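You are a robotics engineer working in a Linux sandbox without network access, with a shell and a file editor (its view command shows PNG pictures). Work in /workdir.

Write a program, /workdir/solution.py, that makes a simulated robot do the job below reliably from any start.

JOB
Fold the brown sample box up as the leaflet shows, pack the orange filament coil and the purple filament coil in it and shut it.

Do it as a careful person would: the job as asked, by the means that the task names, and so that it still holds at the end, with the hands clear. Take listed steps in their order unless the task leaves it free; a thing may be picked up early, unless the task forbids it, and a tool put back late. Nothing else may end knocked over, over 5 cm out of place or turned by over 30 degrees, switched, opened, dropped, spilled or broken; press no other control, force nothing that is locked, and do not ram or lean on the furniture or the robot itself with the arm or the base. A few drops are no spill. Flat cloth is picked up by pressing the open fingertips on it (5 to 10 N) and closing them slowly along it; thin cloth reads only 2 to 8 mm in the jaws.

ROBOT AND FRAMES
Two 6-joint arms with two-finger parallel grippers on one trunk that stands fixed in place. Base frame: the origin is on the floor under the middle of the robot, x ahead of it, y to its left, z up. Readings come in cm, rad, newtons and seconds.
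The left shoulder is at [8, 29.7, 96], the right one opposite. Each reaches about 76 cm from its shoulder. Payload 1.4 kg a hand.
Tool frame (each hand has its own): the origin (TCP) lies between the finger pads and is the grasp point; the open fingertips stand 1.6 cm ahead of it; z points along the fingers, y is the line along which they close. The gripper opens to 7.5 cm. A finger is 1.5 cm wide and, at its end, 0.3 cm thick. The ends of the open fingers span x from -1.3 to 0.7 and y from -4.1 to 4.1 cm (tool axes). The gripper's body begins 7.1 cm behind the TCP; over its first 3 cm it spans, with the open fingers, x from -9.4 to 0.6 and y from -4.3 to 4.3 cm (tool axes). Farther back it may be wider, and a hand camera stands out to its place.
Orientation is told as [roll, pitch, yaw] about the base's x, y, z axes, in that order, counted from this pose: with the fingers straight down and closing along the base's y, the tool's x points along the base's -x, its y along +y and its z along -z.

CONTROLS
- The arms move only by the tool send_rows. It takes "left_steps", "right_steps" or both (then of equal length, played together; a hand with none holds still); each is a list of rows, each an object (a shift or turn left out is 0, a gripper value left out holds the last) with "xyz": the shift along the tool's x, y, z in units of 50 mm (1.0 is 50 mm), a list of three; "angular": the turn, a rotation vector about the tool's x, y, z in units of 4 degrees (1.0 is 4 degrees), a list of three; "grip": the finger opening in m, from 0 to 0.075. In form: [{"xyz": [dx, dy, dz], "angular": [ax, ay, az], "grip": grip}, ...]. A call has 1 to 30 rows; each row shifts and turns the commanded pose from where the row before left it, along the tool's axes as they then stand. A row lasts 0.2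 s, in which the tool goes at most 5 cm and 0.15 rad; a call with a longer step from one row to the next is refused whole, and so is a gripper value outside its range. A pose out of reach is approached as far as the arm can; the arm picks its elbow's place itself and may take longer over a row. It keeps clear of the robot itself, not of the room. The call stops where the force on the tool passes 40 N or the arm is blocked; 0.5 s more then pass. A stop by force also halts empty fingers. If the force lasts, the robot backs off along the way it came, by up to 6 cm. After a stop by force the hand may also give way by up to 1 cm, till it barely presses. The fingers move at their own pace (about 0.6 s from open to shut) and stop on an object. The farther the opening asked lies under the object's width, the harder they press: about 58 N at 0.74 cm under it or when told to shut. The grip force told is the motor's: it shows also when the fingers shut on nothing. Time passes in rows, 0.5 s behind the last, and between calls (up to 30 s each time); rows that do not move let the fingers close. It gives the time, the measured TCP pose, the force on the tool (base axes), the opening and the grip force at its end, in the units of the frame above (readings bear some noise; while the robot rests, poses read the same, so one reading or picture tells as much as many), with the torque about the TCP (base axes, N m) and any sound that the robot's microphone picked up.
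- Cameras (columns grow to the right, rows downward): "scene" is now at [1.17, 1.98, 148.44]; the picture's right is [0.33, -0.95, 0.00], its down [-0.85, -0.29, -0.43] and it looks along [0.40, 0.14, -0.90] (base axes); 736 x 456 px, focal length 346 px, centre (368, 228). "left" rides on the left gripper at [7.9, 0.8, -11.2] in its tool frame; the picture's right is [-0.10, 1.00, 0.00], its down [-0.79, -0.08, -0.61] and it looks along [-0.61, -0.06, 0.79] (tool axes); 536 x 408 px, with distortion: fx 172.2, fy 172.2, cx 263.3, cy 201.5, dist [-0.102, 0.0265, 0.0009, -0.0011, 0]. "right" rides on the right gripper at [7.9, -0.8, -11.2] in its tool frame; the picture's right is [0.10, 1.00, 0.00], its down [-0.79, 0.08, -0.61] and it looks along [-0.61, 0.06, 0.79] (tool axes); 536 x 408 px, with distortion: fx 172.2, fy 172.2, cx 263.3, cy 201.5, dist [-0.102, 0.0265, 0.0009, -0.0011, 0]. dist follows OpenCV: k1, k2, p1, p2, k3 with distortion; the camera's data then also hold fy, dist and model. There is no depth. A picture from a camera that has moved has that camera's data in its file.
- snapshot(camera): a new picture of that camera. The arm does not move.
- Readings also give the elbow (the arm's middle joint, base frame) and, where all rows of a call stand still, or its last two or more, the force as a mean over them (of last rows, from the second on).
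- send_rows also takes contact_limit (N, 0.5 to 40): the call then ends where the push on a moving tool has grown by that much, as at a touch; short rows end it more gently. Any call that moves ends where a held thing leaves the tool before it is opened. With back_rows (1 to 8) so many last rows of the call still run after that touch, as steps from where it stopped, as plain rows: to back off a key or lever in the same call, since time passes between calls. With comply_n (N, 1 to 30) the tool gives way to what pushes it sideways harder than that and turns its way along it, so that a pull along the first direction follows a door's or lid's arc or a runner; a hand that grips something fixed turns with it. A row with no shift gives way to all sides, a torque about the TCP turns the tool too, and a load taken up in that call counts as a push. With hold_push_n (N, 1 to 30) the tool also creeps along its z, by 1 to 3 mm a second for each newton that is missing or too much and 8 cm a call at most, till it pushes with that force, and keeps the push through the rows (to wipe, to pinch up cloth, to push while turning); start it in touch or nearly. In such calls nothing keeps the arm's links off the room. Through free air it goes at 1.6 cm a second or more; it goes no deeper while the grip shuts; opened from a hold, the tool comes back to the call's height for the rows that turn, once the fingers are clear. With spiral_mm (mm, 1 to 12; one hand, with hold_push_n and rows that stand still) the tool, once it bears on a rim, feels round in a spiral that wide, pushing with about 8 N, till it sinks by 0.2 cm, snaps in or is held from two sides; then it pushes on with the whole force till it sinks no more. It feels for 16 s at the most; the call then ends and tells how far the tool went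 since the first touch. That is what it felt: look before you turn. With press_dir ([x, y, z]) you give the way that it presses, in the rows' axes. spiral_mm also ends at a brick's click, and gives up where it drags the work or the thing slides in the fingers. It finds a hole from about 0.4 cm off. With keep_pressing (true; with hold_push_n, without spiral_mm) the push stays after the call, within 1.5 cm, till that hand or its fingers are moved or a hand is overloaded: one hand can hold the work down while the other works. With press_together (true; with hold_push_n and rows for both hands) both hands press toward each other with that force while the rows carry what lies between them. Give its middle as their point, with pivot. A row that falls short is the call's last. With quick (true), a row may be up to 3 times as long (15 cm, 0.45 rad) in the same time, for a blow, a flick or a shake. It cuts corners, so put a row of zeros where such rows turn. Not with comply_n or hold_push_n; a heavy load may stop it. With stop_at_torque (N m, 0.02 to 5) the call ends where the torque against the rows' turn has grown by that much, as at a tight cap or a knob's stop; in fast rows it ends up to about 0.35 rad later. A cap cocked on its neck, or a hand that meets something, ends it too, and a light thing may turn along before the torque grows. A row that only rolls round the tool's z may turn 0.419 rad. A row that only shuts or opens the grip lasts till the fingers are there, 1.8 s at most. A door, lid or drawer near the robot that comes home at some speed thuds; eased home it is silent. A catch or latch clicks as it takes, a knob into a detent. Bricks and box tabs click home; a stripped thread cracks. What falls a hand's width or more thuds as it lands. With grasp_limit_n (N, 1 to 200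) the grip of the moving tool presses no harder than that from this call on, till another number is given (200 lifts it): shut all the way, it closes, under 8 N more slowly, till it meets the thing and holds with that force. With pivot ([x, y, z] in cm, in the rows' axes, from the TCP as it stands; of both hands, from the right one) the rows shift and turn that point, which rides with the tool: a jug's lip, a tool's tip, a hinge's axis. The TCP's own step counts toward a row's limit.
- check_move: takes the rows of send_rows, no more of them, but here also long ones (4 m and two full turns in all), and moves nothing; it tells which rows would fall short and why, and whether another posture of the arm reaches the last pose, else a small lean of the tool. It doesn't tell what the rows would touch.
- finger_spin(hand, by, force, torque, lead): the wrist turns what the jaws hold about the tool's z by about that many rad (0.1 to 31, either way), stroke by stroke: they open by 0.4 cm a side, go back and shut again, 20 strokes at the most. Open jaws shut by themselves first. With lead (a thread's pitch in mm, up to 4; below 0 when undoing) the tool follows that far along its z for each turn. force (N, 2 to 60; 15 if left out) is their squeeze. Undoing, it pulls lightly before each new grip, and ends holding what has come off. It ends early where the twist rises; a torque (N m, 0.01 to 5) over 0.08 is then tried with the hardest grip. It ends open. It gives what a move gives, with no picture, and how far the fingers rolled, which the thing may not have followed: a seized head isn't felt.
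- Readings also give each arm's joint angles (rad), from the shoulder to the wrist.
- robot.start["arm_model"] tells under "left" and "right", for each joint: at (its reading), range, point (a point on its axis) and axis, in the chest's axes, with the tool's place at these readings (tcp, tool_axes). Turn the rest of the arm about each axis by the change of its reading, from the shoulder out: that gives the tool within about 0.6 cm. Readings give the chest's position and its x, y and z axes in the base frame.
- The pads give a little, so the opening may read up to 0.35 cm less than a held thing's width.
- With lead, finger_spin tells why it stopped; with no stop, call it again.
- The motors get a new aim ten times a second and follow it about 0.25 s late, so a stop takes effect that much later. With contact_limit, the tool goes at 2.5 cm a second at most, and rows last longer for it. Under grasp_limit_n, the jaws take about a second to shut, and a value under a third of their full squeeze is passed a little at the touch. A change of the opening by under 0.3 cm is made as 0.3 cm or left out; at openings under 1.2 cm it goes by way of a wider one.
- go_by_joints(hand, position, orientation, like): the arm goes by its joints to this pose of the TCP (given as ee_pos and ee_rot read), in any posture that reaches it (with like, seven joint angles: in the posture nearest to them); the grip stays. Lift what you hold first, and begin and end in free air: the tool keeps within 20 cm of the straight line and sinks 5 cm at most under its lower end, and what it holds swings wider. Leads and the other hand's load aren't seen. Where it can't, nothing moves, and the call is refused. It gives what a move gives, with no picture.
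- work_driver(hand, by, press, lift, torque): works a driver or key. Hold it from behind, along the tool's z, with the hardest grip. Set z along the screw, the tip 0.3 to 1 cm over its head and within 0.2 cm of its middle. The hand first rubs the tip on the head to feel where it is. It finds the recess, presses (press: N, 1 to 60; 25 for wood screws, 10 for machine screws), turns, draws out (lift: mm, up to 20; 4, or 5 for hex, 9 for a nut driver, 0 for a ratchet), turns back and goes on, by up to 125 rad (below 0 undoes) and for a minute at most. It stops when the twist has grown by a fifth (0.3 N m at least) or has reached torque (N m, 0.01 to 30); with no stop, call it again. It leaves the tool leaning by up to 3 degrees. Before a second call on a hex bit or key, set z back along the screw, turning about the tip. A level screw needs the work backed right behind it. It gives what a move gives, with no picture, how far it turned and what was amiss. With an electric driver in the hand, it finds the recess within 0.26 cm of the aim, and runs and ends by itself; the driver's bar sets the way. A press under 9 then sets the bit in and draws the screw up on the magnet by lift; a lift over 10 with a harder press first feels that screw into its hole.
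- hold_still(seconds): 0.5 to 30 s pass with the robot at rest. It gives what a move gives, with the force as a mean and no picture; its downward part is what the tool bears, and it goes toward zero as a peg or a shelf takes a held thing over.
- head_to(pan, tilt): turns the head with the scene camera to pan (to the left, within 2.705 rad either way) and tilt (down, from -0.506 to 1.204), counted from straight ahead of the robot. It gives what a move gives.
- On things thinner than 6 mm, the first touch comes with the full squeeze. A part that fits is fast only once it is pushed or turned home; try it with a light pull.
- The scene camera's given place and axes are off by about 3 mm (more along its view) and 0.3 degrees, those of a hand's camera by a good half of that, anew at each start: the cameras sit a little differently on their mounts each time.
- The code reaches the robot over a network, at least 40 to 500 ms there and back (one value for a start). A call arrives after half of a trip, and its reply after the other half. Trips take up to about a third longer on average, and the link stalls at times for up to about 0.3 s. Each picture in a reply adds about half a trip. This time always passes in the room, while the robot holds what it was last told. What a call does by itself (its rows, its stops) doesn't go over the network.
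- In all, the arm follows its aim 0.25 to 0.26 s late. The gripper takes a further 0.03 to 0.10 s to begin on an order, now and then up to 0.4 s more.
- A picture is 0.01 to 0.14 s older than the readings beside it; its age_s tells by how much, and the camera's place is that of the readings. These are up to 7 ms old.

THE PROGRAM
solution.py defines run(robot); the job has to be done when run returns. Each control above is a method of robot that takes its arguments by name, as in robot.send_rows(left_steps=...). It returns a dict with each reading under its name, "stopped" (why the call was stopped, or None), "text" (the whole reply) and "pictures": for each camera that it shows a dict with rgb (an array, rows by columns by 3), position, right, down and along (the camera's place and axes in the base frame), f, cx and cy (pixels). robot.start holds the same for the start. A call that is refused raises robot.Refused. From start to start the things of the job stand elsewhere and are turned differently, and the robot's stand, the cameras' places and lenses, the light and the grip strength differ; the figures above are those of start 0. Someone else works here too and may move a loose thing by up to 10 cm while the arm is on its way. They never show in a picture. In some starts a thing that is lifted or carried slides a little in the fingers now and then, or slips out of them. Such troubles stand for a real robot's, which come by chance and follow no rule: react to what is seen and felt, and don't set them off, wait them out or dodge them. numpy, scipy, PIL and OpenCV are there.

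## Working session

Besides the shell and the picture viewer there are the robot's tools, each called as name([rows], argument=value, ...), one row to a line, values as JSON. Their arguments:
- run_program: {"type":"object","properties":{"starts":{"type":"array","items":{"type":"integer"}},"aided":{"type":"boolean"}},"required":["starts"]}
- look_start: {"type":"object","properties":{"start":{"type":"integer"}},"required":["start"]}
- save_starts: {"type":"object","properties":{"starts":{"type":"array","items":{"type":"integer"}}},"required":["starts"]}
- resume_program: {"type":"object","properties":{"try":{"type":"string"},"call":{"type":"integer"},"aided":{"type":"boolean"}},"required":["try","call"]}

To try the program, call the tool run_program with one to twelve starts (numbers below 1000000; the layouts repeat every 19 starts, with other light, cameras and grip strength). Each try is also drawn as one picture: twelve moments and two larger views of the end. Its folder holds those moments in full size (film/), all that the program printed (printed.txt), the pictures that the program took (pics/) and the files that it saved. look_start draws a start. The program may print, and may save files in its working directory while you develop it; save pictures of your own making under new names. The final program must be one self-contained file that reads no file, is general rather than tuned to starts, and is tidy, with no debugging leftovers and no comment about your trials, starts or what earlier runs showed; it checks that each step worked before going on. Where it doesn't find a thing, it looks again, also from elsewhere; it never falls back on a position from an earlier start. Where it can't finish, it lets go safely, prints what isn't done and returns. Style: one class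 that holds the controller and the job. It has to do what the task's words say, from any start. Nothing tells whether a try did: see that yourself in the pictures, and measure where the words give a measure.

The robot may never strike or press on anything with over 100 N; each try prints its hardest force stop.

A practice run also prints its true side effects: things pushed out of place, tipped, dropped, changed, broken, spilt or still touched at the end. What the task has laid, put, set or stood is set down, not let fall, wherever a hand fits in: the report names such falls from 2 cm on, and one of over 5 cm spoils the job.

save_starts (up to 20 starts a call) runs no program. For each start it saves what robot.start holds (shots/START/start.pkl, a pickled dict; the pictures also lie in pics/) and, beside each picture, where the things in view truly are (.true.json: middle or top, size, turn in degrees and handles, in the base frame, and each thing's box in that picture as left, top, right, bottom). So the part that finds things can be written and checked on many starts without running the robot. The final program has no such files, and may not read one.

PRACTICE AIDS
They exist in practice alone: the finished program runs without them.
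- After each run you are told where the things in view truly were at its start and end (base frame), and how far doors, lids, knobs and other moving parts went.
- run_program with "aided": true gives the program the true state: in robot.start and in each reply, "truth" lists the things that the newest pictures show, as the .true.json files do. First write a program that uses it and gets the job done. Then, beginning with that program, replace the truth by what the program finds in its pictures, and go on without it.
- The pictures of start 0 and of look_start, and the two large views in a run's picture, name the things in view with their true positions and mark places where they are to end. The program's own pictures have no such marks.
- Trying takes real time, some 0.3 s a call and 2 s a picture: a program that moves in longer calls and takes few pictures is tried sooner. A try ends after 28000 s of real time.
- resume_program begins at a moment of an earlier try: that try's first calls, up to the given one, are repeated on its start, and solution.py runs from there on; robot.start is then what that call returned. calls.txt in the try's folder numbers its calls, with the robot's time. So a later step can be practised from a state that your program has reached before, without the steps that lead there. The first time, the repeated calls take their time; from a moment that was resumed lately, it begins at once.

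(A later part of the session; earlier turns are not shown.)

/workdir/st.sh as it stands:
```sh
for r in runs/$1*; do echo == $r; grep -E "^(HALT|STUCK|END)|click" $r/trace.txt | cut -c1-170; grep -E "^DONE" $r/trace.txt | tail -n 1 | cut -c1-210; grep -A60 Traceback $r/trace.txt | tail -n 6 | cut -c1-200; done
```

run_program(starts=[0,4,9,13,6,10], aided=true)

```text
start 0: the program ran to its end; ended at 885 s after 409 calls; force stops 1, the hardest at 40 N; side effects: none; picture: runs/066_start0/film.png
truly, at the start (base frame, cm): brown sample box middle [36.8, 16.1, 74.1], turned -25.0 degrees; orange filament coil middle [33.5, -9.5, 75.0], turned 175.0 degrees; brown sample box inside top [36.8, 16.3, 74.3], turned -25.0 degrees; purple filament coil middle [61.1, -3.7, 74.8], turned 91.0 degrees; brown sample box back wall middle [41.4, 26.2, 74.1], turned to 0.0 degrees (shut 90.0, open 0.0); brown sample box left back ear middle [31.7, 30.3, 74.2], turned to 0.0 degrees (shut 90.0, open 0.0); brown sample box left side middle [27.2, 20.5, 74.2], turned to -0.0 degrees (shut 90.0, open 0.0); brown sample box lid middle [45.8, 35.8, 74.1], turned to 0.0 degrees (shut 90.0, open 0.0); brown sample box left lid wing middle [37.3, 40.0, 74.1], turned to 0.0 degrees (shut 90.0, open 0.0); brown sample box right back ear middle [50.8, 21.5, 74.2], turned to 0.0 degrees (shut 90.0, open 0.0); brown sample box right side middle [46.4, 11.7, 74.1], turned to 0.0 degrees (shut 90.0, open 0.0); brown sample box right lid wing middle [54.5, 32.1, 74.1], turned to 0.0 degrees (shut 90.0, open 0.0); brown sample box left front ear middle [22.7, 10.7, 74.2], turned to 0.0 degrees (shut 90.0, open 0.0); brown sample box front wall middle [32.1, 6.0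, 74.2], turned to -0.0 degrees (shut 90.0, open 0.0); brown sample box wall top middle [30.8, 3.1, 74.2], turned to -0.0 degrees (shut 90.0, open 0.0); brown sample box lid flap middle [50.0, 44.9, 74.1], turned to -0.0 degrees (shut 90.0, open 0.0)
truly, at the end (base frame, cm): brown sample box middle [37.5, 5.4, 74.1], turned -1.0 degrees; orange filament coil middle [37.4, 5.4, 75.1], turned 136.0 degrees; brown sample box inside top [37.5, 5.6, 74.3], turned -1.0 degrees; purple filament coil middle [36.5, 6.1, 76.8], turned 77.0 degrees; brown sample box left back ear middle [32.9, 13.1, 77.1], turned to 94.6 degrees (shut 90.0, open 0.0); brown sample box back wall middle [37.7, 13.7, 77.1], turned to 88.5 degrees (shut 90.0, open 0.0); brown sample box right back ear middle [42.3, 12.9, 77.0], turned to 95.0 degrees (shut 90.0, open 0.0); brown sample box wall top middle [37.3, -2.4, 80.0], turned to 83.0 degrees (shut 90.0, open 0.0); brown sample box left front ear middle [32.6, -2.3, 77.1], turned to 89.6 degrees (shut 90.0, open 0.0); brown sample box front wall middle [37.3, -2.7, 77.1], turned to 89.6 degrees (shut 90.0, open 0.0); brown sample box inner wall middle [37.3, -2.0, 77.2], turned to 96.2 degrees (shut 90.0, open 0.0); brown sample box left lid wing middle [30.3, 6.0, 77.4], turned to 91.0 degrees (shut 90.0, open 0.0); brown sample box lid middle [37.5, 6.1, 79.7], turned to 93.7 degrees (shut 90.0, open 0.0); brown sample box left side middle [29.8, 5.6, 77.1], turned to 89.9 degrees (shut 90.0, open 0.0)
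truly, parts that move: brown sample box back wall turns from 90 (shut) to 0 (open) degrees: 0 at the start, -1.5 to 90.7 on the way, 88.5 at the end; brown sample box left back ear turns from 90 (shut) to 0 (open) degrees: 0 at the start, -16.3 to 172.1 on the way, 94.6 at the end; brown sample box left side turns from 90 (shut) to 0 (open) degrees: -0 at the start, -0 to 142.4 on the way, 89.9 at the end; brown sample box lid turns from 90 (shut) to 0 (open) degrees: 0 at the start, -9.5 to 93.8 on the way, 93.7 at the end; brown sample box left lid wing turns from 90 (shut) to 0 (open) degrees: 0 at the start, 0 to 162.4 on the way, 91 at the end; brown sample box right back ear turns from 90 (shut) to 0 (open) degrees: 0 at the start, -10.6 to 172 on the way, 95 at the end; brown sample box right side turns from 90 (shut) to 0 (open) degrees: 0 at the start, 0 to 139.9 on the way, 90.2 at the end; brown sample box right lid wing turns from 90 (shut) to 0 (open) degrees: 0 at the start, 0 to 164.6 on the way, 91.9 at the end

start 4: the program ran to its end; ended at 140 s after 69 calls; force stops 0; side effects: none; picture: runs/066_start4/film.png
truly, at the start (base frame, cm): brown sample box middle [32.1, 28.1, 74.2], turned 2.0 degrees; orange filament coil middle [31.8, 0.7, 74.8], turned -17.0 degrees; brown sample box inside top [32.1, 28.3, 74.3], turned 2.0 degrees; purple filament coil middle [57.7, 0.9, 74.8], turned 177.0 degrees; brown sample box left side middle [21.5, 27.7, 74.2], turned to -0.0 degrees (shut 90.0, open 0.0); brown sample box back wall middle [31.6, 39.2, 74.2], turned to -0.1 degrees (shut 90.0, open 0.0); brown sample box left back ear middle [21.1, 38.4, 74.2], turned to -0.0 degrees (shut 90.0, open 0.0); brown sample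 box right side middle [42.6, 28.6, 74.2], turned to -0.0 degrees (shut 90.0, open 0.0); brown sample box front wall middle [32.5, 17.1, 74.2], turned to 0.0 degrees (shut 90.0, open 0.0); brown sample box left front ear middle [22.0, 16.9, 74.2], turned to 0.0 degrees (shut 90.0, open 0.0); brown sample box right back ear middle [42.1, 39.4, 74.2], turned to -0.0 degrees (shut 90.0, open 0.0); brown sample box wall top middle [32.7, 13.8, 74.2], turned to -0.0 degrees (shut 90.0, open 0.0); brown sample box lid middle [31.1, 49.8, 74.2], turned to 0.0 degrees (shut 90.0, open 0.0); brown sample box left lid wing middle [21.7, 49.7, 74.2], turned to -0.0 degrees (shut 90.0, open 0.0); brown sample box right front ear middle [43.1, 17.9, 74.2], turned to 0.0 degrees (shut 90.0, open 0.0); brown sample box inner wall middle [32.8, 10.7, 74.2], turned to -0.0 degrees (shut 90.0, open 0.0)
truly, at the end (base frame, cm): brown sample box middle [31.6, 27.3, 74.1], turned 1.0 degrees; orange filament coil middle [29.1, -14.8, 74.8], turned -35.0 degrees; brown sample box inside top [31.6, 27.5, 74.3], turned 1.0 degrees; purple filament coil middle [57.7, 0.9, 74.8], turned 177.0 degrees; brown sample box lid middle [31.3, 49.0, 74.2], turned to 0.0 degrees (shut 90.0, open 0.0); brown sample box left lid wing middle [21.8, 49.2, 74.2], turned to 0.0 degrees (shut 90.0, open 0.0); brown sample box back wall middle [31.4, 38.4, 74.1], turned to -0.0 degrees (shut 90.0, open 0.0); brown sample box left back ear middle [20.9, 38.0, 74.2], turned to 0.0 degrees (shut 90.0, open 0.0); brown sample box lid flap middle [31.1, 59.0, 74.1], turned to -0.0 degrees (shut 90.0, open 0.0); brown sample box right lid wing middle [40.7, 49.4, 74.2], turned to 0.0 degrees (shut 90.0, open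 0.0); brown sample box right back ear middle [42.0, 38.3, 74.2], turned to 0.0 degrees (shut 90.0, open 0.0); brown sample box left side middle [21.0, 27.2, 74.2], turned to 0.0 degrees (shut 90.0, open 0.0); brown sample box right side middle [42.2, 27.5, 74.2], turned to 0.0 degrees (shut 90.0, open 0.0); leaflet middle [61.6, 41.8, 87.3], turned -84.0 degrees; brown sample box front wall middle [31.8, 16.3, 74.1], turned to -0.0 degrees (shut 90.0, open 0.0); brown sample box left front ear middle [21.2, 16.4, 74.2], turned to 0.0 degrees (shut 90.0, open 0.0)
truly, parts that move: brown sample box left side turns from 90 (shut) to 0 (open) degrees: -0 at the start, -0 to -0 on the way, 0 at the end; brown sample box back wall turns from 90 (shut) to 0 (open) degrees: -0.1 at the start, -0.1 to 0 on the way, -0 at the end; brown sample box left back ear turns from 90 (shut) to 0 (open) degrees: -0 at the start, -0 to -0 on the way, 0 at the end; brown sample box right side turns from 90 (shut) to 0 (open) degrees: -0 at the start, -0 to -0 on the way, 0 at the end; brown sample box front wall turns from 90 (shut) to 0 (open) degrees: 0 at the start, 0 to 0 on the way, -0 at the end; brown sample box left front ear turns from 90 (shut) to 0 (open) degrees: 0 at the start, 0 to 0 on the way, 0 at the end; brown sample box right back ear turns from 90 (shut) to 0 (open) degrees: -0 at the start, -0 to -0 on the way, 0 at the end; brown sample box wall top turns from 90 (shut) to 0 (open) degrees: -0 at the start, -0 to 0.2 on the way, 0.2 at the end
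Not done: laying out the blank, folding the box, packing the coils, shutting the box (the blank cannot be brought within reach).

start 9: the program ran to its end; ended at 980 s after 439 calls; force stops 4, the hardest at 40 N; side effects: none; picture: runs/066_start9/film.png
truly, at the start (base frame, cm): brown sample box middle [40.8, 36.9, 74.2], turned 37.0 degrees; orange filament coil middle [41.7, -9.3, 74.8], turned 141.0 degrees; brown sample box inside top [40.7, 37.0, 74.3], turned 37.0 degrees; purple filament coil middle [61.4, -6.6, 74.8], turned 174.0 degrees; brown sample box left side middle [32.4, 30.5, 74.2], turned to -0.0 degrees (shut 90.0, open 0.0); brown sample box left front ear middle [38.9, 22.0, 74.2], turned to 0.0 degrees (shut 90.0, open 0.0); brown sample box front wall middle [47.5, 28.1, 74.2], turned to 0.0 degrees (shut 90.0, open 0.0); brown sample box left back ear middle [25.9, 39.1, 74.2], turned to -0.0 degrees (shut 90.0, open 0.0); brown sample box wall top middle [49.5, 25.5, 74.2], turned to -0.0 degrees (shut 90.0, open 0.0); brown sample box inner wall middle [51.4, 23.0, 74.2], turned to -0.0 degrees (shut 90.0, open 0.0); brown sample box back wall middle [34.1, 45.7, 74.2], turned to -0.1 degrees (shut 90.0, open 0.0); brown sample box right side middle [49.3, 43.3, 74.2], turned to -0.0 degrees (shut 90.0, open 0.0); brown sample box right front ear middle [55.7, 34.7, 74.2], turned to 0.0 degrees (shut 90.0, open 0.0); brown sample box right back ear middle [42.7, 51.9, 74.2], turned to -0.0 degrees (shut 90.0, open 0.0); brown sample box left lid wing middle [20.0, 48.7, 74.2], turned to -0.0 degrees (shut 90.0, open 0.0); brown sample box lid middle [27.8, 54.1, 74.2], turned to 0.0 degrees (shut 90.0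, open 0.0)
truly, at the end (base frame, cm): brown sample box middle [38.0, 5.6, 74.1], turned -1.0 degrees; orange filament coil middle [38.1, 5.8, 75.1], turned 102.0 degrees; brown sample box inside top [38.0, 5.7, 74.3], turned -1.0 degrees; purple filament coil middle [37.9, 5.8, 76.8], turned 149.0 degrees; brown sample box left back ear middle [33.4, 13.5, 77.0], turned to 90.3 degrees (shut 90.0, open 0.0); brown sample box back wall middle [38.1, 13.8, 77.1], turned to 88.0 degrees (shut 90.0, open 0.0); brown sample box right back ear middle [42.8, 13.2, 77.0], turned to 90.4 degrees (shut 90.0, open 0.0); brown sample box wall top middle [37.8, -2.3, 80.0], turned to 87.3 degrees (shut 90.0, open 0.0); brown sample box front wall middle [37.8, -2.6, 77.1], turned to 89.5 degrees (shut 90.0, open 0.0); brown sample box left lid wing middle [30.8, 6.2, 77.4], turned to 89.4 degrees (shut 90.0, open 0.0); brown sample box lid middle [38.0, 6.3, 79.7], turned to 94.2 degrees (shut 90.0, open 0.0); brown sample box inner wall middle [37.8, -1.9, 77.1], turned to 92.0 degrees (shut 90.0, open 0.0); brown sample box left side middle [30.3, 5.7, 77.1], turned to 90.2 degrees (shut 90.0, open 0.0); brown sample box lid flap middle [37.8, -1.5, 76.9], turned to 85.7 degrees (shut 90.0, open 0.0)
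truly, parts that move: brown sample box left side turns from 90 (shut) to 0 (open) degrees: -0 at the start, -0 to 143.2 on the way, 90.2 at the end; brown sample box left front ear turns from 90 (shut) to 0 (open) degrees: 0 at the start, -18.4 to 150.5 on the way, 89.6 at the end; brown sample box front wall turns from 90 (shut) to 0 (open) degrees: 0 at the start, -0.2 to 90.5 on the way, 89.5 at the end; brown sample box left back ear turns from 90 (shut) to 0 (open) degrees: -0 at the start, -18.3 to 172.1 on the way, 90.3 at the end; brown sample box wall top turns from 90 (shut) to 0 (open) degrees: -0 at the start, -0.5 to 90.9 on the way, 87.3 at the end; brown sample box inner wall turns from 90 (shut) to 0 (open) degrees: -0 at the start, -0 to 126.9 on the way, 92 at the end; brown sample box back wall turns from 90 (shut) to 0 (open) degrees: -0.1 at the start, -1.2 to 90.6 on the way, 88 at the end; brown sample box right side turns from 90 (shut) to 0 (open) degrees: -0 at the start, -0 to 141.5 on the way, 90 at the end

start 13: the program ran to its end; ended at 834 s after 379 calls; force stops 0; side effects: none; picture: runs/066_start13/film.png
truly, at the start (base frame, cm): brown sample box middle [51.3, 15.1, 74.1], turned 33.0 degrees; orange filament coil middle [48.6, -16.8, 74.8], turned -157.0 degrees; brown sample box inside top [51.2, 15.3, 74.3], turned 33.0 degrees; purple filament coil middle [65.6, -14.6, 74.8], turned -63.0 degrees; brown sample box left back ear middle [36.6, 18.4, 74.1], turned to 0.0 degrees (shut 90.0, open 0.0); brown sample box left lid wing middle [31.5, 28.4, 74.1], turned to 0.0 degrees (shut 90.0, open 0.0); brown sample box back wall middle [45.3, 24.4, 74.1], turned to -0.0 degrees (shut 90.0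, open 0.0); brown sample box left side middle [42.4, 9.4, 74.1], turned to -0.0 degrees (shut 90.0, open 0.0); brown sample box lid middle [39.6, 33.3, 74.1], turned to -0.0 degrees (shut 90.0, open 0.0); brown sample box lid flap middle [34.1, 41.7, 74.1], turned to 0.0 degrees (shut 90.0, open 0.0); brown sample box right back ear middle [54.3, 29.9, 74.1], turned to 0.0 degrees (shut 90.0, open 0.0); brown sample box right lid wing middle [47.3, 38.7, 74.1], turned to 0.0 degrees (shut 90.0, open 0.0); brown sample box left front ear middle [48.3, 0.4, 74.1], turned to -0.0 degrees (shut 90.0, open 0.0); brown sample box right side middle [60.2, 20.9, 74.1], turned to -0.0 degrees (shut 90.0, open 0.0); brown sample box front wall middle [57.3, 5.8, 74.1], turned to -0.0 degrees (shut 90.0, open 0.0); brown sample box wall top middle [59.1, 3.1, 74.1], turned to -0.0 degrees (shut 90.0, open 0.0)
truly, at the end (base frame, cm): brown sample box middle [40.9, 6.0, 74.1], turned 0.0 degrees; orange filament coil middle [40.4, 6.2, 75.1], turned -171.0 degrees; brown sample box inside top [40.9, 6.2, 74.3], turned 0.0 degrees; purple filament coil middle [40.0, 6.4, 76.8], turned -77.0 degrees; brown sample box left back ear middle [36.1, 13.2, 77.0], turned to 100.1 degrees (shut 90.0, open 0.0); third computer middle [31.5, 81.0, 82.6], turned 150.0 degrees; brown sample box back wall middle [40.9, 14.2, 77.1], turned to 89.0 degrees (shut 90.0, open 0.0); brown sample box right back ear middle [45.6, 13.6, 77.1], turned to 95.2 degrees (shut 90.0, open 0.0); brown sample box wall top middle [41.0, -1.9, 80.0], turned to 79.8 degrees (shut 90.0, open 0.0); brown sample box left lid wing middle [33.8, 6.3, 77.4], turned to 91.9 degrees (shut 90.0, open 0.0); brown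 sample box left side middle [33.3, 5.9, 77.1], turned to 90.1 degrees (shut 90.0, open 0.0); brown sample box lid middle [40.9, 6.6, 79.7], turned to 93.2 degrees (shut 90.0, open 0.0); brown sample box front wall middle [41.0, -2.2, 77.1], turned to 89.6 degrees (shut 90.0, open 0.0); brown sample box inner wall middle [41.0, -1.5, 77.2], turned to 99.4 degrees (shut 90.0, open 0.0)
truly, parts that move: brown sample box left back ear turns from 90 (shut) to 0 (open) degrees: 0 at the start, -17.1 to 172 on the way, 100.1 at the end; brown sample box left lid wing turns from 90 (shut) to 0 (open) degrees: 0 at the start, 0 to 165.1 on the way, 91.9 at the end; brown sample box back wall turns from 90 (shut) to 0 (open) degrees: -0 at the start, -1.7 to 90.7 on the way, 89 at the end; brown sample box left side turns from 90 (shut) to 0 (open) degrees: -0 at the start, -0 to 142.7 on the way, 90.1 at the end; brown sample box lid turns from 90 (shut) to 0 (open) degrees: -0 at the start, -1.1 to 93.2 on the way, 93.2 at the end; brown sample box lid flap turns from 90 (shut) to 0 (open) degrees: 0 at the start, 0 to 127 on the way, 86.8 at the end; brown sample box right back ear turns from 90 (shut) to 0 (open) degrees: 0 at the start, -9.4 to 172 on the way, 95.2 at the end; brown sample box right lid wing turns from 90 (shut) to 0 (open) degrees: 0 at the start, 0 to 153.4 on the way, 88.3 at the end

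start 6: the program ran to its end; ended at 130 s after 81 calls; force stops 0; side effects: none; picture: runs/066_start6/film.png
truly, at the start (base frame, cm): brown sample box middle [25.8, 12.2, 74.2], turned -11.0 degrees; orange filament coil middle [27.4, -16.3, 74.8], turned 105.0 degrees; brown sample box inside top [25.8, 12.4, 74.3], turned -11.0 degrees; purple filament coil middle [48.5, -13.2, 74.8], turned -168.0 degrees; brown sample box back wall middle [27.9, 23.1, 74.2], turned to -0.1 degrees (shut 90.0, open 0.0); brown sample box right back ear middle [38.2, 20.7, 74.2], turned to -0.0 degrees (shut 90.0, open 0.0); brown sample box right side middle [36.2, 10.2, 74.2], turned to -0.0 degrees (shut 90.0, open 0.0); brown sample box left back ear middle [17.5, 24.8, 74.2], turned to -0.0 degrees (shut 90.0, open 0.0); brown sample box left side middle [15.4, 14.3, 74.2], turned to -0.0 degrees (shut 90.0, open 0.0); brown sample box lid middle [30.0, 33.4, 74.2], turned to 0.0 degrees (shut 90.0, open 0.0); brown sample box front wall middle [23.7, 1.3, 74.2], turned to 0.0 degrees (shut 90.0, open 0.0); brown sample box right lid wing middle [39.3, 31.9, 74.2], turned to -0.0 degrees (shut 90.0, open 0.0); brown sample box right front ear middle [34.1, -0.4, 74.2], turned to 0.0 degrees (shut 90.0, open 0.0); brown sample box wall top middle [23.0, -1.8, 74.2], turned to -0.0 degrees (shut 90.0, open 0.0); brown sample box left lid wing middle [20.8, 35.6, 74.2], turned to -0.0 degrees (shut 90.0, open 0.0); brown sample box left front ear middle [13.4, 3.7, 74.1], turned to 0.0 degrees (shut 90.0, open 0.0)
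truly, at the end (base frame, cm): brown sample box middle [25.8, 12.2, 74.2], turned -11.0 degrees; orange filament coil middle [27.4, -16.3, 74.8], turned 105.0 degrees; brown sample box inside top [25.8, 12.4, 74.3], turned -11.0 degrees; purple filament coil middle [51.7, -17.9, 74.8], turned 179.0 degrees; brown sample box lid flap middle [31.9, 43.3, 74.1], turned to -0.0 degrees (shut 90.0, open 0.0); brown sample box left lid wing middle [20.8, 35.6, 74.2], turned to -0.0 degrees (shut 90.0, open 0.0); brown sample box lid middle [30.0, 33.4, 74.2], turned to 0.0 degrees (shut 90.0, open 0.0); brown sample box right lid wing middle [39.3, 31.9, 74.2], turned to -0.0 degrees (shut 90.0, open 0.0); brown sample box left back ear middle [17.5, 24.8, 74.2], turned to -0.0 degrees (shut 90.0, open 0.0); brown sample box back wall middle [27.9, 23.1, 74.2], turned to -0.1 degrees (shut 90.0, open 0.0); brown sample box right back ear middle [38.2, 20.7, 74.2], turned to -0.0 degrees (shut 90.0, open 0.0); brown sample box left side middle [15.4, 14.3, 74.2], turned to -0.0 degrees (shut 90.0, open 0.0); third computer middle [11.5, 81.0, 82.6], turned 150.0 degrees; leaflet middle [60.7, 26.9, 87.3], turned -79.0 degrees; brown sample box inner wall middle [22.4, -5.0, 74.2], turned to -0.0 degrees (shut 90.0, open 0.0); brown sample box right side middle [36.2, 10.2, 74.2], turned to -0.0 degrees (shut 90.0, open 0.0)
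truly, parts that move: brown sample box back wall turns from 90 (shut) to 0 (open) degrees: -0.1 at the start, -0.1 to -0.1 on the way, -0.1 at the end; brown sample box right back ear turns from 90 (shut) to 0 (open) degrees: -0 at the start, -0 to -0 on the way, -0 at the end; brown sample box right side turns from 90 (shut) to 0 (open) degrees: -0 at the start, -0 to -0 on the way, -0 at the end; brown sample box left back ear turns from 90 (shut) to 0 (open) degrees: -0 at the start, -0 to -0 on the way, -0 at the end; brown sample box left side turns from 90 (shut) to 0 (open) degrees: -0 at the start, -0 to -0 on the way, -0 at the end; brown sample box lid turns from 90 (shut) to 0 (open) degrees: 0 at the start, 0 to 0 on the way, 0 at the end; brown sample box front wall turns from 90 (shut) to 0 (open) degrees: 0 at the start, 0 to 0 on the way, 0 at the end; brown sample box right lid wing turns from 90 (shut) to 0 (open) degrees: -0 at the start, -0 to -0 on the way, -0 at the end
Not done: laying out the blank, folding the box, packing the coils, shutting the box (the blank cannot be brought within reach).

start 10: the program ran to its end; ended at 904 s after 393 calls; force stops 2, the hardest at 43 N; side effects: none; picture: runs/066_start10/film.png
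truly, at the start (base frame, cm): brown sample box middle [49.6, 18.7, 74.1], turned -15.0 degrees; orange filament coil middle [48.8, -14.6, 74.8], turned 166.0 degrees; brown sample box inside top [49.6, 18.9, 74.3], turned -15.0 degrees; purple filament coil middle [68.4, -9.7, 74.8], turned -39.0 degrees; brown sample box left side middle [39.4, 21.5, 74.1], turned to -0.0 degrees (shut 90.0, open 0.0); brown sample box left front ear middle [36.6, 11.1, 74.1], turned to -0.0 degrees (shut 90.0, open 0.0); brown sample box left back ear middle [42.2, 31.9, 74.1], turned to 0.0 degrees (shut 90.0, open 0.0); brown sample box front wall middle [46.7, 8.0, 74.1], turned to -0.0 degrees (shut 90.0, open 0.0); brown sample box wall top middle [45.9, 4.9, 74.1], turned to -0.0 degrees (shut 90.0, open 0.0); brown sample box back wall middle [52.5, 29.4, 74.1], turned to -0.0 degrees (shut 90.0, open 0.0); brown sample box inner wall middle [45.0, 1.8, 74.1], turned to -0.0 degrees (shut 90.0, open 0.0); brown sample box left lid wing middle [46.2, 42.4, 74.1], turned to 0.0 degrees (shut 90.0, open 0.0); brown sample box right side middle [59.8, 16.0, 74.1], turned to -0.0 degrees (shut 90.0, open 0.0); brown sample box right front ear middle [57.0, 5.6, 74.1], turned to -0.0 degrees (shut 90.0, open 0.0); brown sample box lid middle [55.2, 39.6, 74.1], turned to 0.0 degrees (shut 90.0, open 0.0); brown sample box right back ear middle [62.6, 26.4, 74.1], turned to 0.0 degrees (shut 90.0, open 0.0)
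truly, at the end (base frame, cm): brown sample box middle [38.7, 5.9, 74.1], turned 0.0 degrees; orange filament coil middle [38.4, 6.1, 75.1], turned 141.0 degrees; brown sample box inside top [38.7, 6.1, 74.3], turned 0.0 degrees; purple filament coil middle [38.5, 6.3, 76.8], turned -46.0 degrees; brown sample box left back ear middle [33.9, 13.5, 77.1], turned to 93.8 degrees (shut 90.0, open 0.0); third computer middle [26.5, 81.0, 82.6], turned 150.0 degrees; brown sample box back wall middle [38.6, 14.2, 77.1], turned to 88.4 degrees (shut 90.0, open 0.0); brown sample box right back ear middle [43.4, 13.6, 77.1], turned to 94.0 degrees (shut 90.0, open 0.0); brown sample box wall top middle [38.7, -1.9, 80.0], turned to 84.2 degrees (shut 90.0, open 0.0); brown sample box left lid wing middle [31.4, 6.3, 77.4], turned to 88.4 degrees (shut 90.0, open 0.0); brown sample box lid middle [38.7, 6.6, 79.7], turned to 93.7 degrees (shut 90.0, open 0.0); brown sample box front wall middle [38.7, -2.3, 77.1], turned to 89.5 degrees (shut 90.0, open 0.0); brown sample box left side middle [31.0, 5.9, 77.1], turned to 89.8 degrees (shut 90.0, open 0.0); brown sample box inner wall middle [38.7, -1.6, 77.2], turned to 95.0 degrees (shut 90.0, open 0.0); brown sample box lid flap middle [38.7, -1.1, 76.9], turned to 86.2 degrees (shut 90.0, open 0.0)
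truly, parts that move: brown sample box left side turns from 90 (shut) to 0 (open) degrees: -0 at the start, -0 to 142.9 on the way, 89.8 at the end; brown sample box left front ear turns from 90 (shut) to 0 (open) degrees: -0 at the start, -17.8 to 150.7 on the way, 89.6 at the end; brown sample box left back ear turns from 90 (shut) to 0 (open) degrees: 0 at the start, -17.7 to 172 on the way, 93.8 at the end; brown sample box front wall turns from 90 (shut) to 0 (open) degrees: -0 at the start, -0.2 to 90.6 on the way, 89.5 at the end; brown sample box wall top turns from 90 (shut) to 0 (open) degrees: -0 at the start, -0.6 to 89.1 on the way, 84.2 at the end; brown sample box back wall turns from 90 (shut) to 0 (open) degrees: -0 at the start, -1.2 to 90.6 on the way, 88.4 at the end; brown sample box inner wall turns from 90 (shut) to 0 (open) degrees: -0 at the start, -0 to 129.4 on the way, 95 at the end; brown sample box left lid wing turns from 90 (shut) to 0 (open) degrees: 0 at the start, 0 to 156 on the way, 88.4 at the end
```

```bash
cd /workdir && ls runs | tail -n 7 && sh st.sh 066; sh st.sh 067;
```

```text
065_start35
066_start0
066_start10
066_start13
066_start4
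066_start6
066_start9
== runs/066_start0
   TEXT heard: click, click
HALT 323 pack_coil take_coil take_coil : the coil is not where it was
HALT 339 close_lid bring_box shift_box swing : a pose is out of reach
END 409 885.1
DONE 406 t=878 the lid does not stay shut | front=90 top=83 inner=96 back=88 lid=94 flap=86 Sn=90 Wn=91 EnF=90 EnB=95 Sf=90? Wf=92 EfF=90? EfB=95 | box(37.5,5.4,-1.2)
== runs/066_start10
   TEXT heard: click, click
END 393 903.5
DONE 390 t=895 the lid does not stay shut | front=90 top=84 inner=95 back=88 lid=94 flap=86 Sn=90 Wn=88 EnF=90? EnB=94 Sf=90 Wf=93 EfF=90? EfB=94 | box(38.7,5.9,0.4)
== runs/066_start13
   TEXT heard: click, click
END 379 834.2
DONE 376 t=827 the lid does not stay shut | front=90 top=80 inner=99 back=89 lid=93 flap=87 Sn=90 Wn=92 EnF=90? EnB=100 Sf=90 Wf=88 EfF=90? EfB=95 | box(40.9,6.0,0.5)
== runs/066_start4
HALT 32 bring_box drag_box through : stopped in row 10 (right hand): the arm was blocked (hand on something
HALT 42 bring_box drag_box through : stopped in row 10 (right hand): the arm was blocked (hand on something
HALT 52 bring_box drag_box through : stopped in row 10 (right hand): the arm was blocked (hand on something
HALT 62 bring_box drag_box through : stopped in row 10 (right hand): the arm was blocked (hand on something
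STUCK 68 the blank cannot be brought within reach
END 69 139.8
DONE 28 t=51  |  | box(32.1,28.1,2.5)
== runs/066_start6
HALT 35 bring_box drag_box through : a pose is out of reach
HALT 48 bring_box drag_box through : a pose is out of reach
HALT 61 bring_box drag_box through : a pose is out of reach
HALT 74 bring_box drag_box through : a pose is out of reach
STUCK 80 the blank cannot be brought within reach
END 81 130.2
DONE 28 t=45  |  | box(25.8,12.2,-11.3)
== runs/066_start9
HALT 69 crease review look : the box is not where it was
   TEXT heard: click, click
END 439 980.0
DONE 436 t=972 the lid does not stay shut | front=90 top=87 inner=92 back=88 lid=94 flap=86 Sn=90 Wn=89 EnF=90? EnB=90 Sf=90 Wf=92 EfF=90? EfB=90 | box(38.0,5.6,-1.1)
== runs/067*grep: runs/067*/trace.txt: No such file or directory
grep: runs/067*/trace.txt: No such file or directory
grep: runs/067*/trace.txt: No such file or directory
```

```bash
cd /workdir && python3 tr.py 066_start4 0 42; grep TEXT runs/066_start4/trace.txt | head -n 3; echo; python3 tr.py 066_start6 0 48
```

```text
#3 L(-13.2,35.9,20.0) d(0.2,0.1,0.1) F(4,2,2) g7.5 R(-13.2,-49.9,20.0) d(0.3,-0.2,0.2) F(4,-0,1) g7.5  box(32.1,28.1,2.5)
#5 see s 0.83 err(0.1,0.1,0.2)
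#5 see s 0.59 err(0.2,0.3,-179.9)
#5 see s 0.33 err(2.1,-26.4,-92.5)
#5 see s 0.30 err(21.6,0.9,87.5)
#6 L(-1.9,5.9,10.0) d(0,-0.1,-0.2) F(1,1,2) g0.0 R(-3.7,-28.3,13.9) d(-0.3,0.4,-0.1) F(-3,-4,-2) g0.0
#7 see l 0.74 err(0.2,0.2,0.2)
#8 see r 0.33 err(0.2,0.2,0.2)
#9 L(-2.0,8.9,6.0) d(0,0,0.1) F(4,0,-1) g0.0 R(-3.9,-31.2,10.9) d(0,0.1,0) F(2,4,0) g0.0
#10 see l 0.70 err(0.2,0.1,0.2)
#11 see r 0.34 err(0.2,0.1,0.2)
#12 L(-2.1,8.8,10.7) d(0.2,0,0.3) F(1,-2,-2) g0.0
#13 R(-3.9,-31.1,15.8) d(0,0,0.1) F(0,1,-3) g0.0
#14 R(-8.3,-68.0,20.0) d(-0.3,0.1,0) F(0,1,-4) g0.0
#15 coil orange (32.1,0.8) true ([31.8, 0.7, 74.8], 0)
#15 coil purple (57.9,1.1) true ([57.7, 0.9, 74.8], 0)
#16 R(-8.6,-67.9,20.0) d(-0.4,-0.1,0.1) F(0,0,-2) g0.0
#17 coil orange (32.1,0.8) true ([31.8, 0.7, 74.8], 0)
#17 coil purple (57.9,1.1) true ([57.7, 0.9, 74.8], 0)
#18 R(1.8,-30.4,9.0) d(0,0.2,-0.2) F(-4,-4,-0) g5.5
#20 R(0.9,-30.7,0.3) d(0,0,0) F(0,0,3) g5.5
#21 R(0.9,-30.7,0.3) d(0.2,0.1,0) F(1,-1,5) g1.7
#22 R(0.9,-30.7,2.5) d(-0.4,-0.3,-0.4) F(0,0,-3) g1.7
#22 coil orange (31.2,0.5) true ([31.3, 0.3, 76.5], 3)
#23 R(-2.9,-46.5,3.0) d(-0.1,-0.1,-0.2) F(4,2,-1) g1.7
#24 R(-2.9,-46.5,0.3) d(-0.4,-0.2,-0.2) F(0,1,7) g1.7
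#25 R(-2.9,-46.5,10.0) d(0,-0.1,0) F(0,0,-3) g2.7
#26 R(-2.9,-46.5,15.5) d(0,0,0) F(0,-1,-3) g7.5
#27 R(-8.6,-67.9,20.0) d(-0.1,0.1,0.4) F(2,0,-0) g7.5
#28 coil orange (29.4,-14.8) true ([29.1, -14.8, 74.8], 0)
#28 coil purple (57.9,1.1) true ([57.7, 0.9, 74.8], 0)
DONE 28  |
DONE 28  |
#29 L(5.2,11.1,9.0) d(-0.2,-0.3,0) F(-4,-4,1) g0.0 R(4.9,-11.2,8.9) d(-0.6,0.4,0.2) F(-6,-6,0) g0.0
#30 see l 0.74 err(0.3,0.1,0.1)
#31 see r 0.84 err(0.3,0.0,0.1)
TEXT stopped in row 10 (right hand): the arm was blocked (hand on something outside); CMD=MEAS
#32 L(5.1,10.9,0.9) d(0,0,0) F(0,1,3) g0.0 R(5.1,-11.0,0.5) d(0,0,0) F(-1,-2,3) g0.0
HALT 32 bring_box drag_box through : stopped in row 10 (right hand): the arm was blocked (hand on something
#33 L(5.1,10.9,15.6) d(-0.1,-0.2,-0.1) F(0,-1,-2) g0.0
#35 R(5.1,-11.0,15.6) d(0,-0.2,-1.0) F(1,0,-2) g0.0
#37 L(-4.7,17.9,20.0) d(-0.2,-0.1,0) F(4,1,2) g0.0 R(-8.5,-67.9,20.0) d(-0.6,0.1,0.1) F(2,0,2) g0.0
#38 see s 0.85 err(0.4,0.0,0.4)
#38 see s 0.86 err(0.1,0.1,0.3)
#38 see s 0.18 err(18.5,3.8,15.9)
#38 see s 0.28 err(33.5,5.6,-17.1)
#39 L(5.1,11.1,8.9) d(0.1,0.3,-0.1) F(-4,-1,1) g0.0 R(4.9,-11.2,8.9) d(-0.4,0.3,0) F(-5,-6,0) g0.0
#40 see l 0.72 err(0.1,0.1,0.2)
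#41 see r 0.83 err(0.1,0.1,0.2)
TEXT stopped in row 10 (right hand): the arm was blocked (hand on something outside); CMD=MEAS
#42 L(5.0,11.1,0.8) d(0,0,0) F(0,0,4) g0.0 R(4.5,-10.6,0.5) d(0,0,0) F(-1,-1,4) g0.0
HALT 42 bring_box drag_box through : stopped in row 10 (right hand): the arm was blocked (hand on something
   TEXT stopped in row 10 (right hand): the arm was blocked (hand on something outside); CMD=MEAS
   TEXT stopped in row 10 (right hand): the arm was blocked (hand on something outside); CMD=MEAS
   TEXT stopped in row 10 (right hand): the arm was blocked (hand on something outside); CMD=MEAS

#3 L(-13.2,35.9,20.0) d(0.2,0.1,0) F(4,3,2) g7.5 R(-13.2,-49.9,20.0) d(0.2,-0.2,0.2) F(3,-3,2) g7.5  box(25.8,12.2,-11.3)
#5 see s 0.82 err(-0.1,0.1,0.2)
#5 see s 0.31 err(8.1,-48.0,-78.7)
#5 see s 0.26 err(1.5,21.6,-168.7)
#5 see s 0.23 err(7.8,-26.7,-81.7)
#6 L(1.8,12.6,10.0) d(0.2,0.1,-0.1) F(1,1,3) g0.0 R(8.3,-20.9,13.9) d(-0.1,0,-0.3) F(1,0,3) g0.0
#7 see l 0.80 err(-0.1,0.1,0.3)
#8 see r 0.65 err(0.0,0.2,0.3)
#9 L(1.1,15.5,5.9) d(0.3,0,0.2) F(4,0,0) g0.0 R(8.9,-23.8,11.0) d(0.2,0.2,0.3) F(3,4,0) g0.0
#10 see l 0.75 err(-0.1,0.2,0.3)
#11 see r 0.59 err(-0.1,0.2,0.3)
#12 L(1.3,15.4,10.7) d(0.2,-0.1,0.2) F(0,-3,-3) g0.0
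#13 R(8.8,-23.8,15.8) d(-0.2,-0.1,-0.1) F(0,0,-3) g0.0
#14 R(11.5,-51.2,20.0) d(-0.4,0.1,-0.5) F(-4,1,-3) g0.0
#15 coil orange (27.3,-16.3) true ([27.4, -16.3, 74.8], 0)
#15 coil purple (48.3,-13.0) true ([48.5, -13.2, 74.8], 0)
DONE 15  |
#16 R(11.2,-51.2,20.0) d(-0.6,0.1,-0.4) F(-4,1,-3) g0.0
#17 coil orange (27.3,-16.3) true ([27.4, -16.3, 74.8], 0)
#17 coil purple (48.3,-13.0) true ([48.5, -13.2, 74.8], 0)
#18 R(29.4,-24.5,9.0) d(0,0.1,-0.2) F(-6,-3,-1) g5.5
#20 R(29.7,-24.4,0.3) d(0.3,0.2,0.2) F(1,0,2) g5.5
#21 R(29.7,-24.4,0.3) d(0.3,0.4,0) F(1,0,3) g1.6
#22 R(29.7,-24.4,2.5) d(-0.9,-0.4,-1.1) F(0,-1,-4) g1.6
#22 coil purple (48.6,-13.0) true ([47.7, -13.7, 75.9], 4)
#23 R(32.8,-27.8,3.0) d(0.1,-0.5,0.3) F(-7,-4,0) g1.6
#24 R(32.8,-27.8,0.3) d(0.2,-0.5,0) F(1,-1,3) g1.6
#25 R(32.8,-27.8,10.0) d(-0.2,-0.7,-0.7) F(-1,-1,-3) g2.7
#26 R(32.8,-27.8,15.5) d(0.1,-0.7,-0.7) F(0,0,-3) g7.5
#27 R(11.2,-51.2,20.0) d(0.3,0.1,0.1) F(3,1,2) g7.5
#28 coil orange (27.3,-16.3) true ([27.4, -16.3, 74.8], 0)
#28 coil purple (51.6,-17.8) true ([51.7, -17.9, 74.8], 0)
DONE 28  |
#29 L(5.3,11.1,9.0) d(-0.5,-0.1,-0.3) F(-4,-3,0) g0.0 R(4.9,-11.2,8.9) d(0,-0.1,-0.1) F(1,0,2) g0.0
#30 see l 0.73 err(-0.1,0.2,0.3)
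#31 see r 0.82 err(0.0,0.2,0.4)
TEXT right hand OOR: row 3 (row 3: the arm would meet the robot's body; short by 1.4 cm and 0.0 rad)
TEXT right hand OOR: row 1 (row 1: the arm would meet the robot's body; short by 1.9 cm and 0.0 rad)
TEXT right hand OOR: row 1 (row 1: the arm would meet the robot's body; short by 0.5 cm and 0.0 rad)
TEXT right hand OOR: row 1 (row 1: the arm would meet the robot's body; short by 0.6 cm and 0.0 rad)
#35 L(4.9,10.9,0.7) d(0,0,0) F(1,0,3) g0.0 R(5.2,-11.0,5.3) d(0,0,0) F(2,0,2) g0.0
HALT 35 bring_box drag_box through : a pose is out of reach
#36 L(4.9,10.9,15.6) d(0,-0.1,0) F(0,1,-2) g0.0
#38 R(5.2,-11.0,15.6) d(0.3,0.3,4.4) F(1,-1,-2) g0.0
#40 L(-5.1,33.2,20.0) d(-0.3,-0.4,-0.2) F(1,-1,-2) g0.0 R(11.4,-51.3,20.0) d(-0.3,0.2,0.1) F(4,1,2) g0.0
#41 see s 0.81 err(-0.1,0.1,0.4)
#41 see s 0.28 err(18.9,6.3,21.4)
#41 see s 0.35 err(34.5,7.2,24.4)
#41 see s 0.30 err(0.9,-0.3,12.4)
#42 L(5.0,11.1,9.0) d(0.1,0.1,-0.2) F(0,0,3) g0.0 R(4.9,-11.2,8.9) d(0,-0.1,-0.2) F(0,2,3) g0.0
#43 see l 0.77 err(0.0,0.1,0.3)
#44 see r 0.84 err(-0.1,0.1,0.3)
TEXT right hand OOR: row 3 (row 3: the arm would meet the robot's body; short by 1.4 cm and 0.0 rad)
TEXT right hand OOR: row 1 (row 1: the arm would meet the robot's body; short by 2.0 cm and 0.0 rad)
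TEXT right hand OOR: row 1 (row 1: the arm would meet the robot's body; short by 0.4 cm and 0.0 rad)
TEXT right hand OOR: row 1 (row 1: the arm would meet the robot's body; short by 0.5 cm and 0.0 rad)
#48 L(5.0,10.9,0.8) d(0,0,0) F(0,0,3) g0.0 R(5.1,-10.9,5.3) d(0,0,0) F(1,-1,3) g0.0
HALT 48 bring_box drag_box through : a pose is out of reach
```

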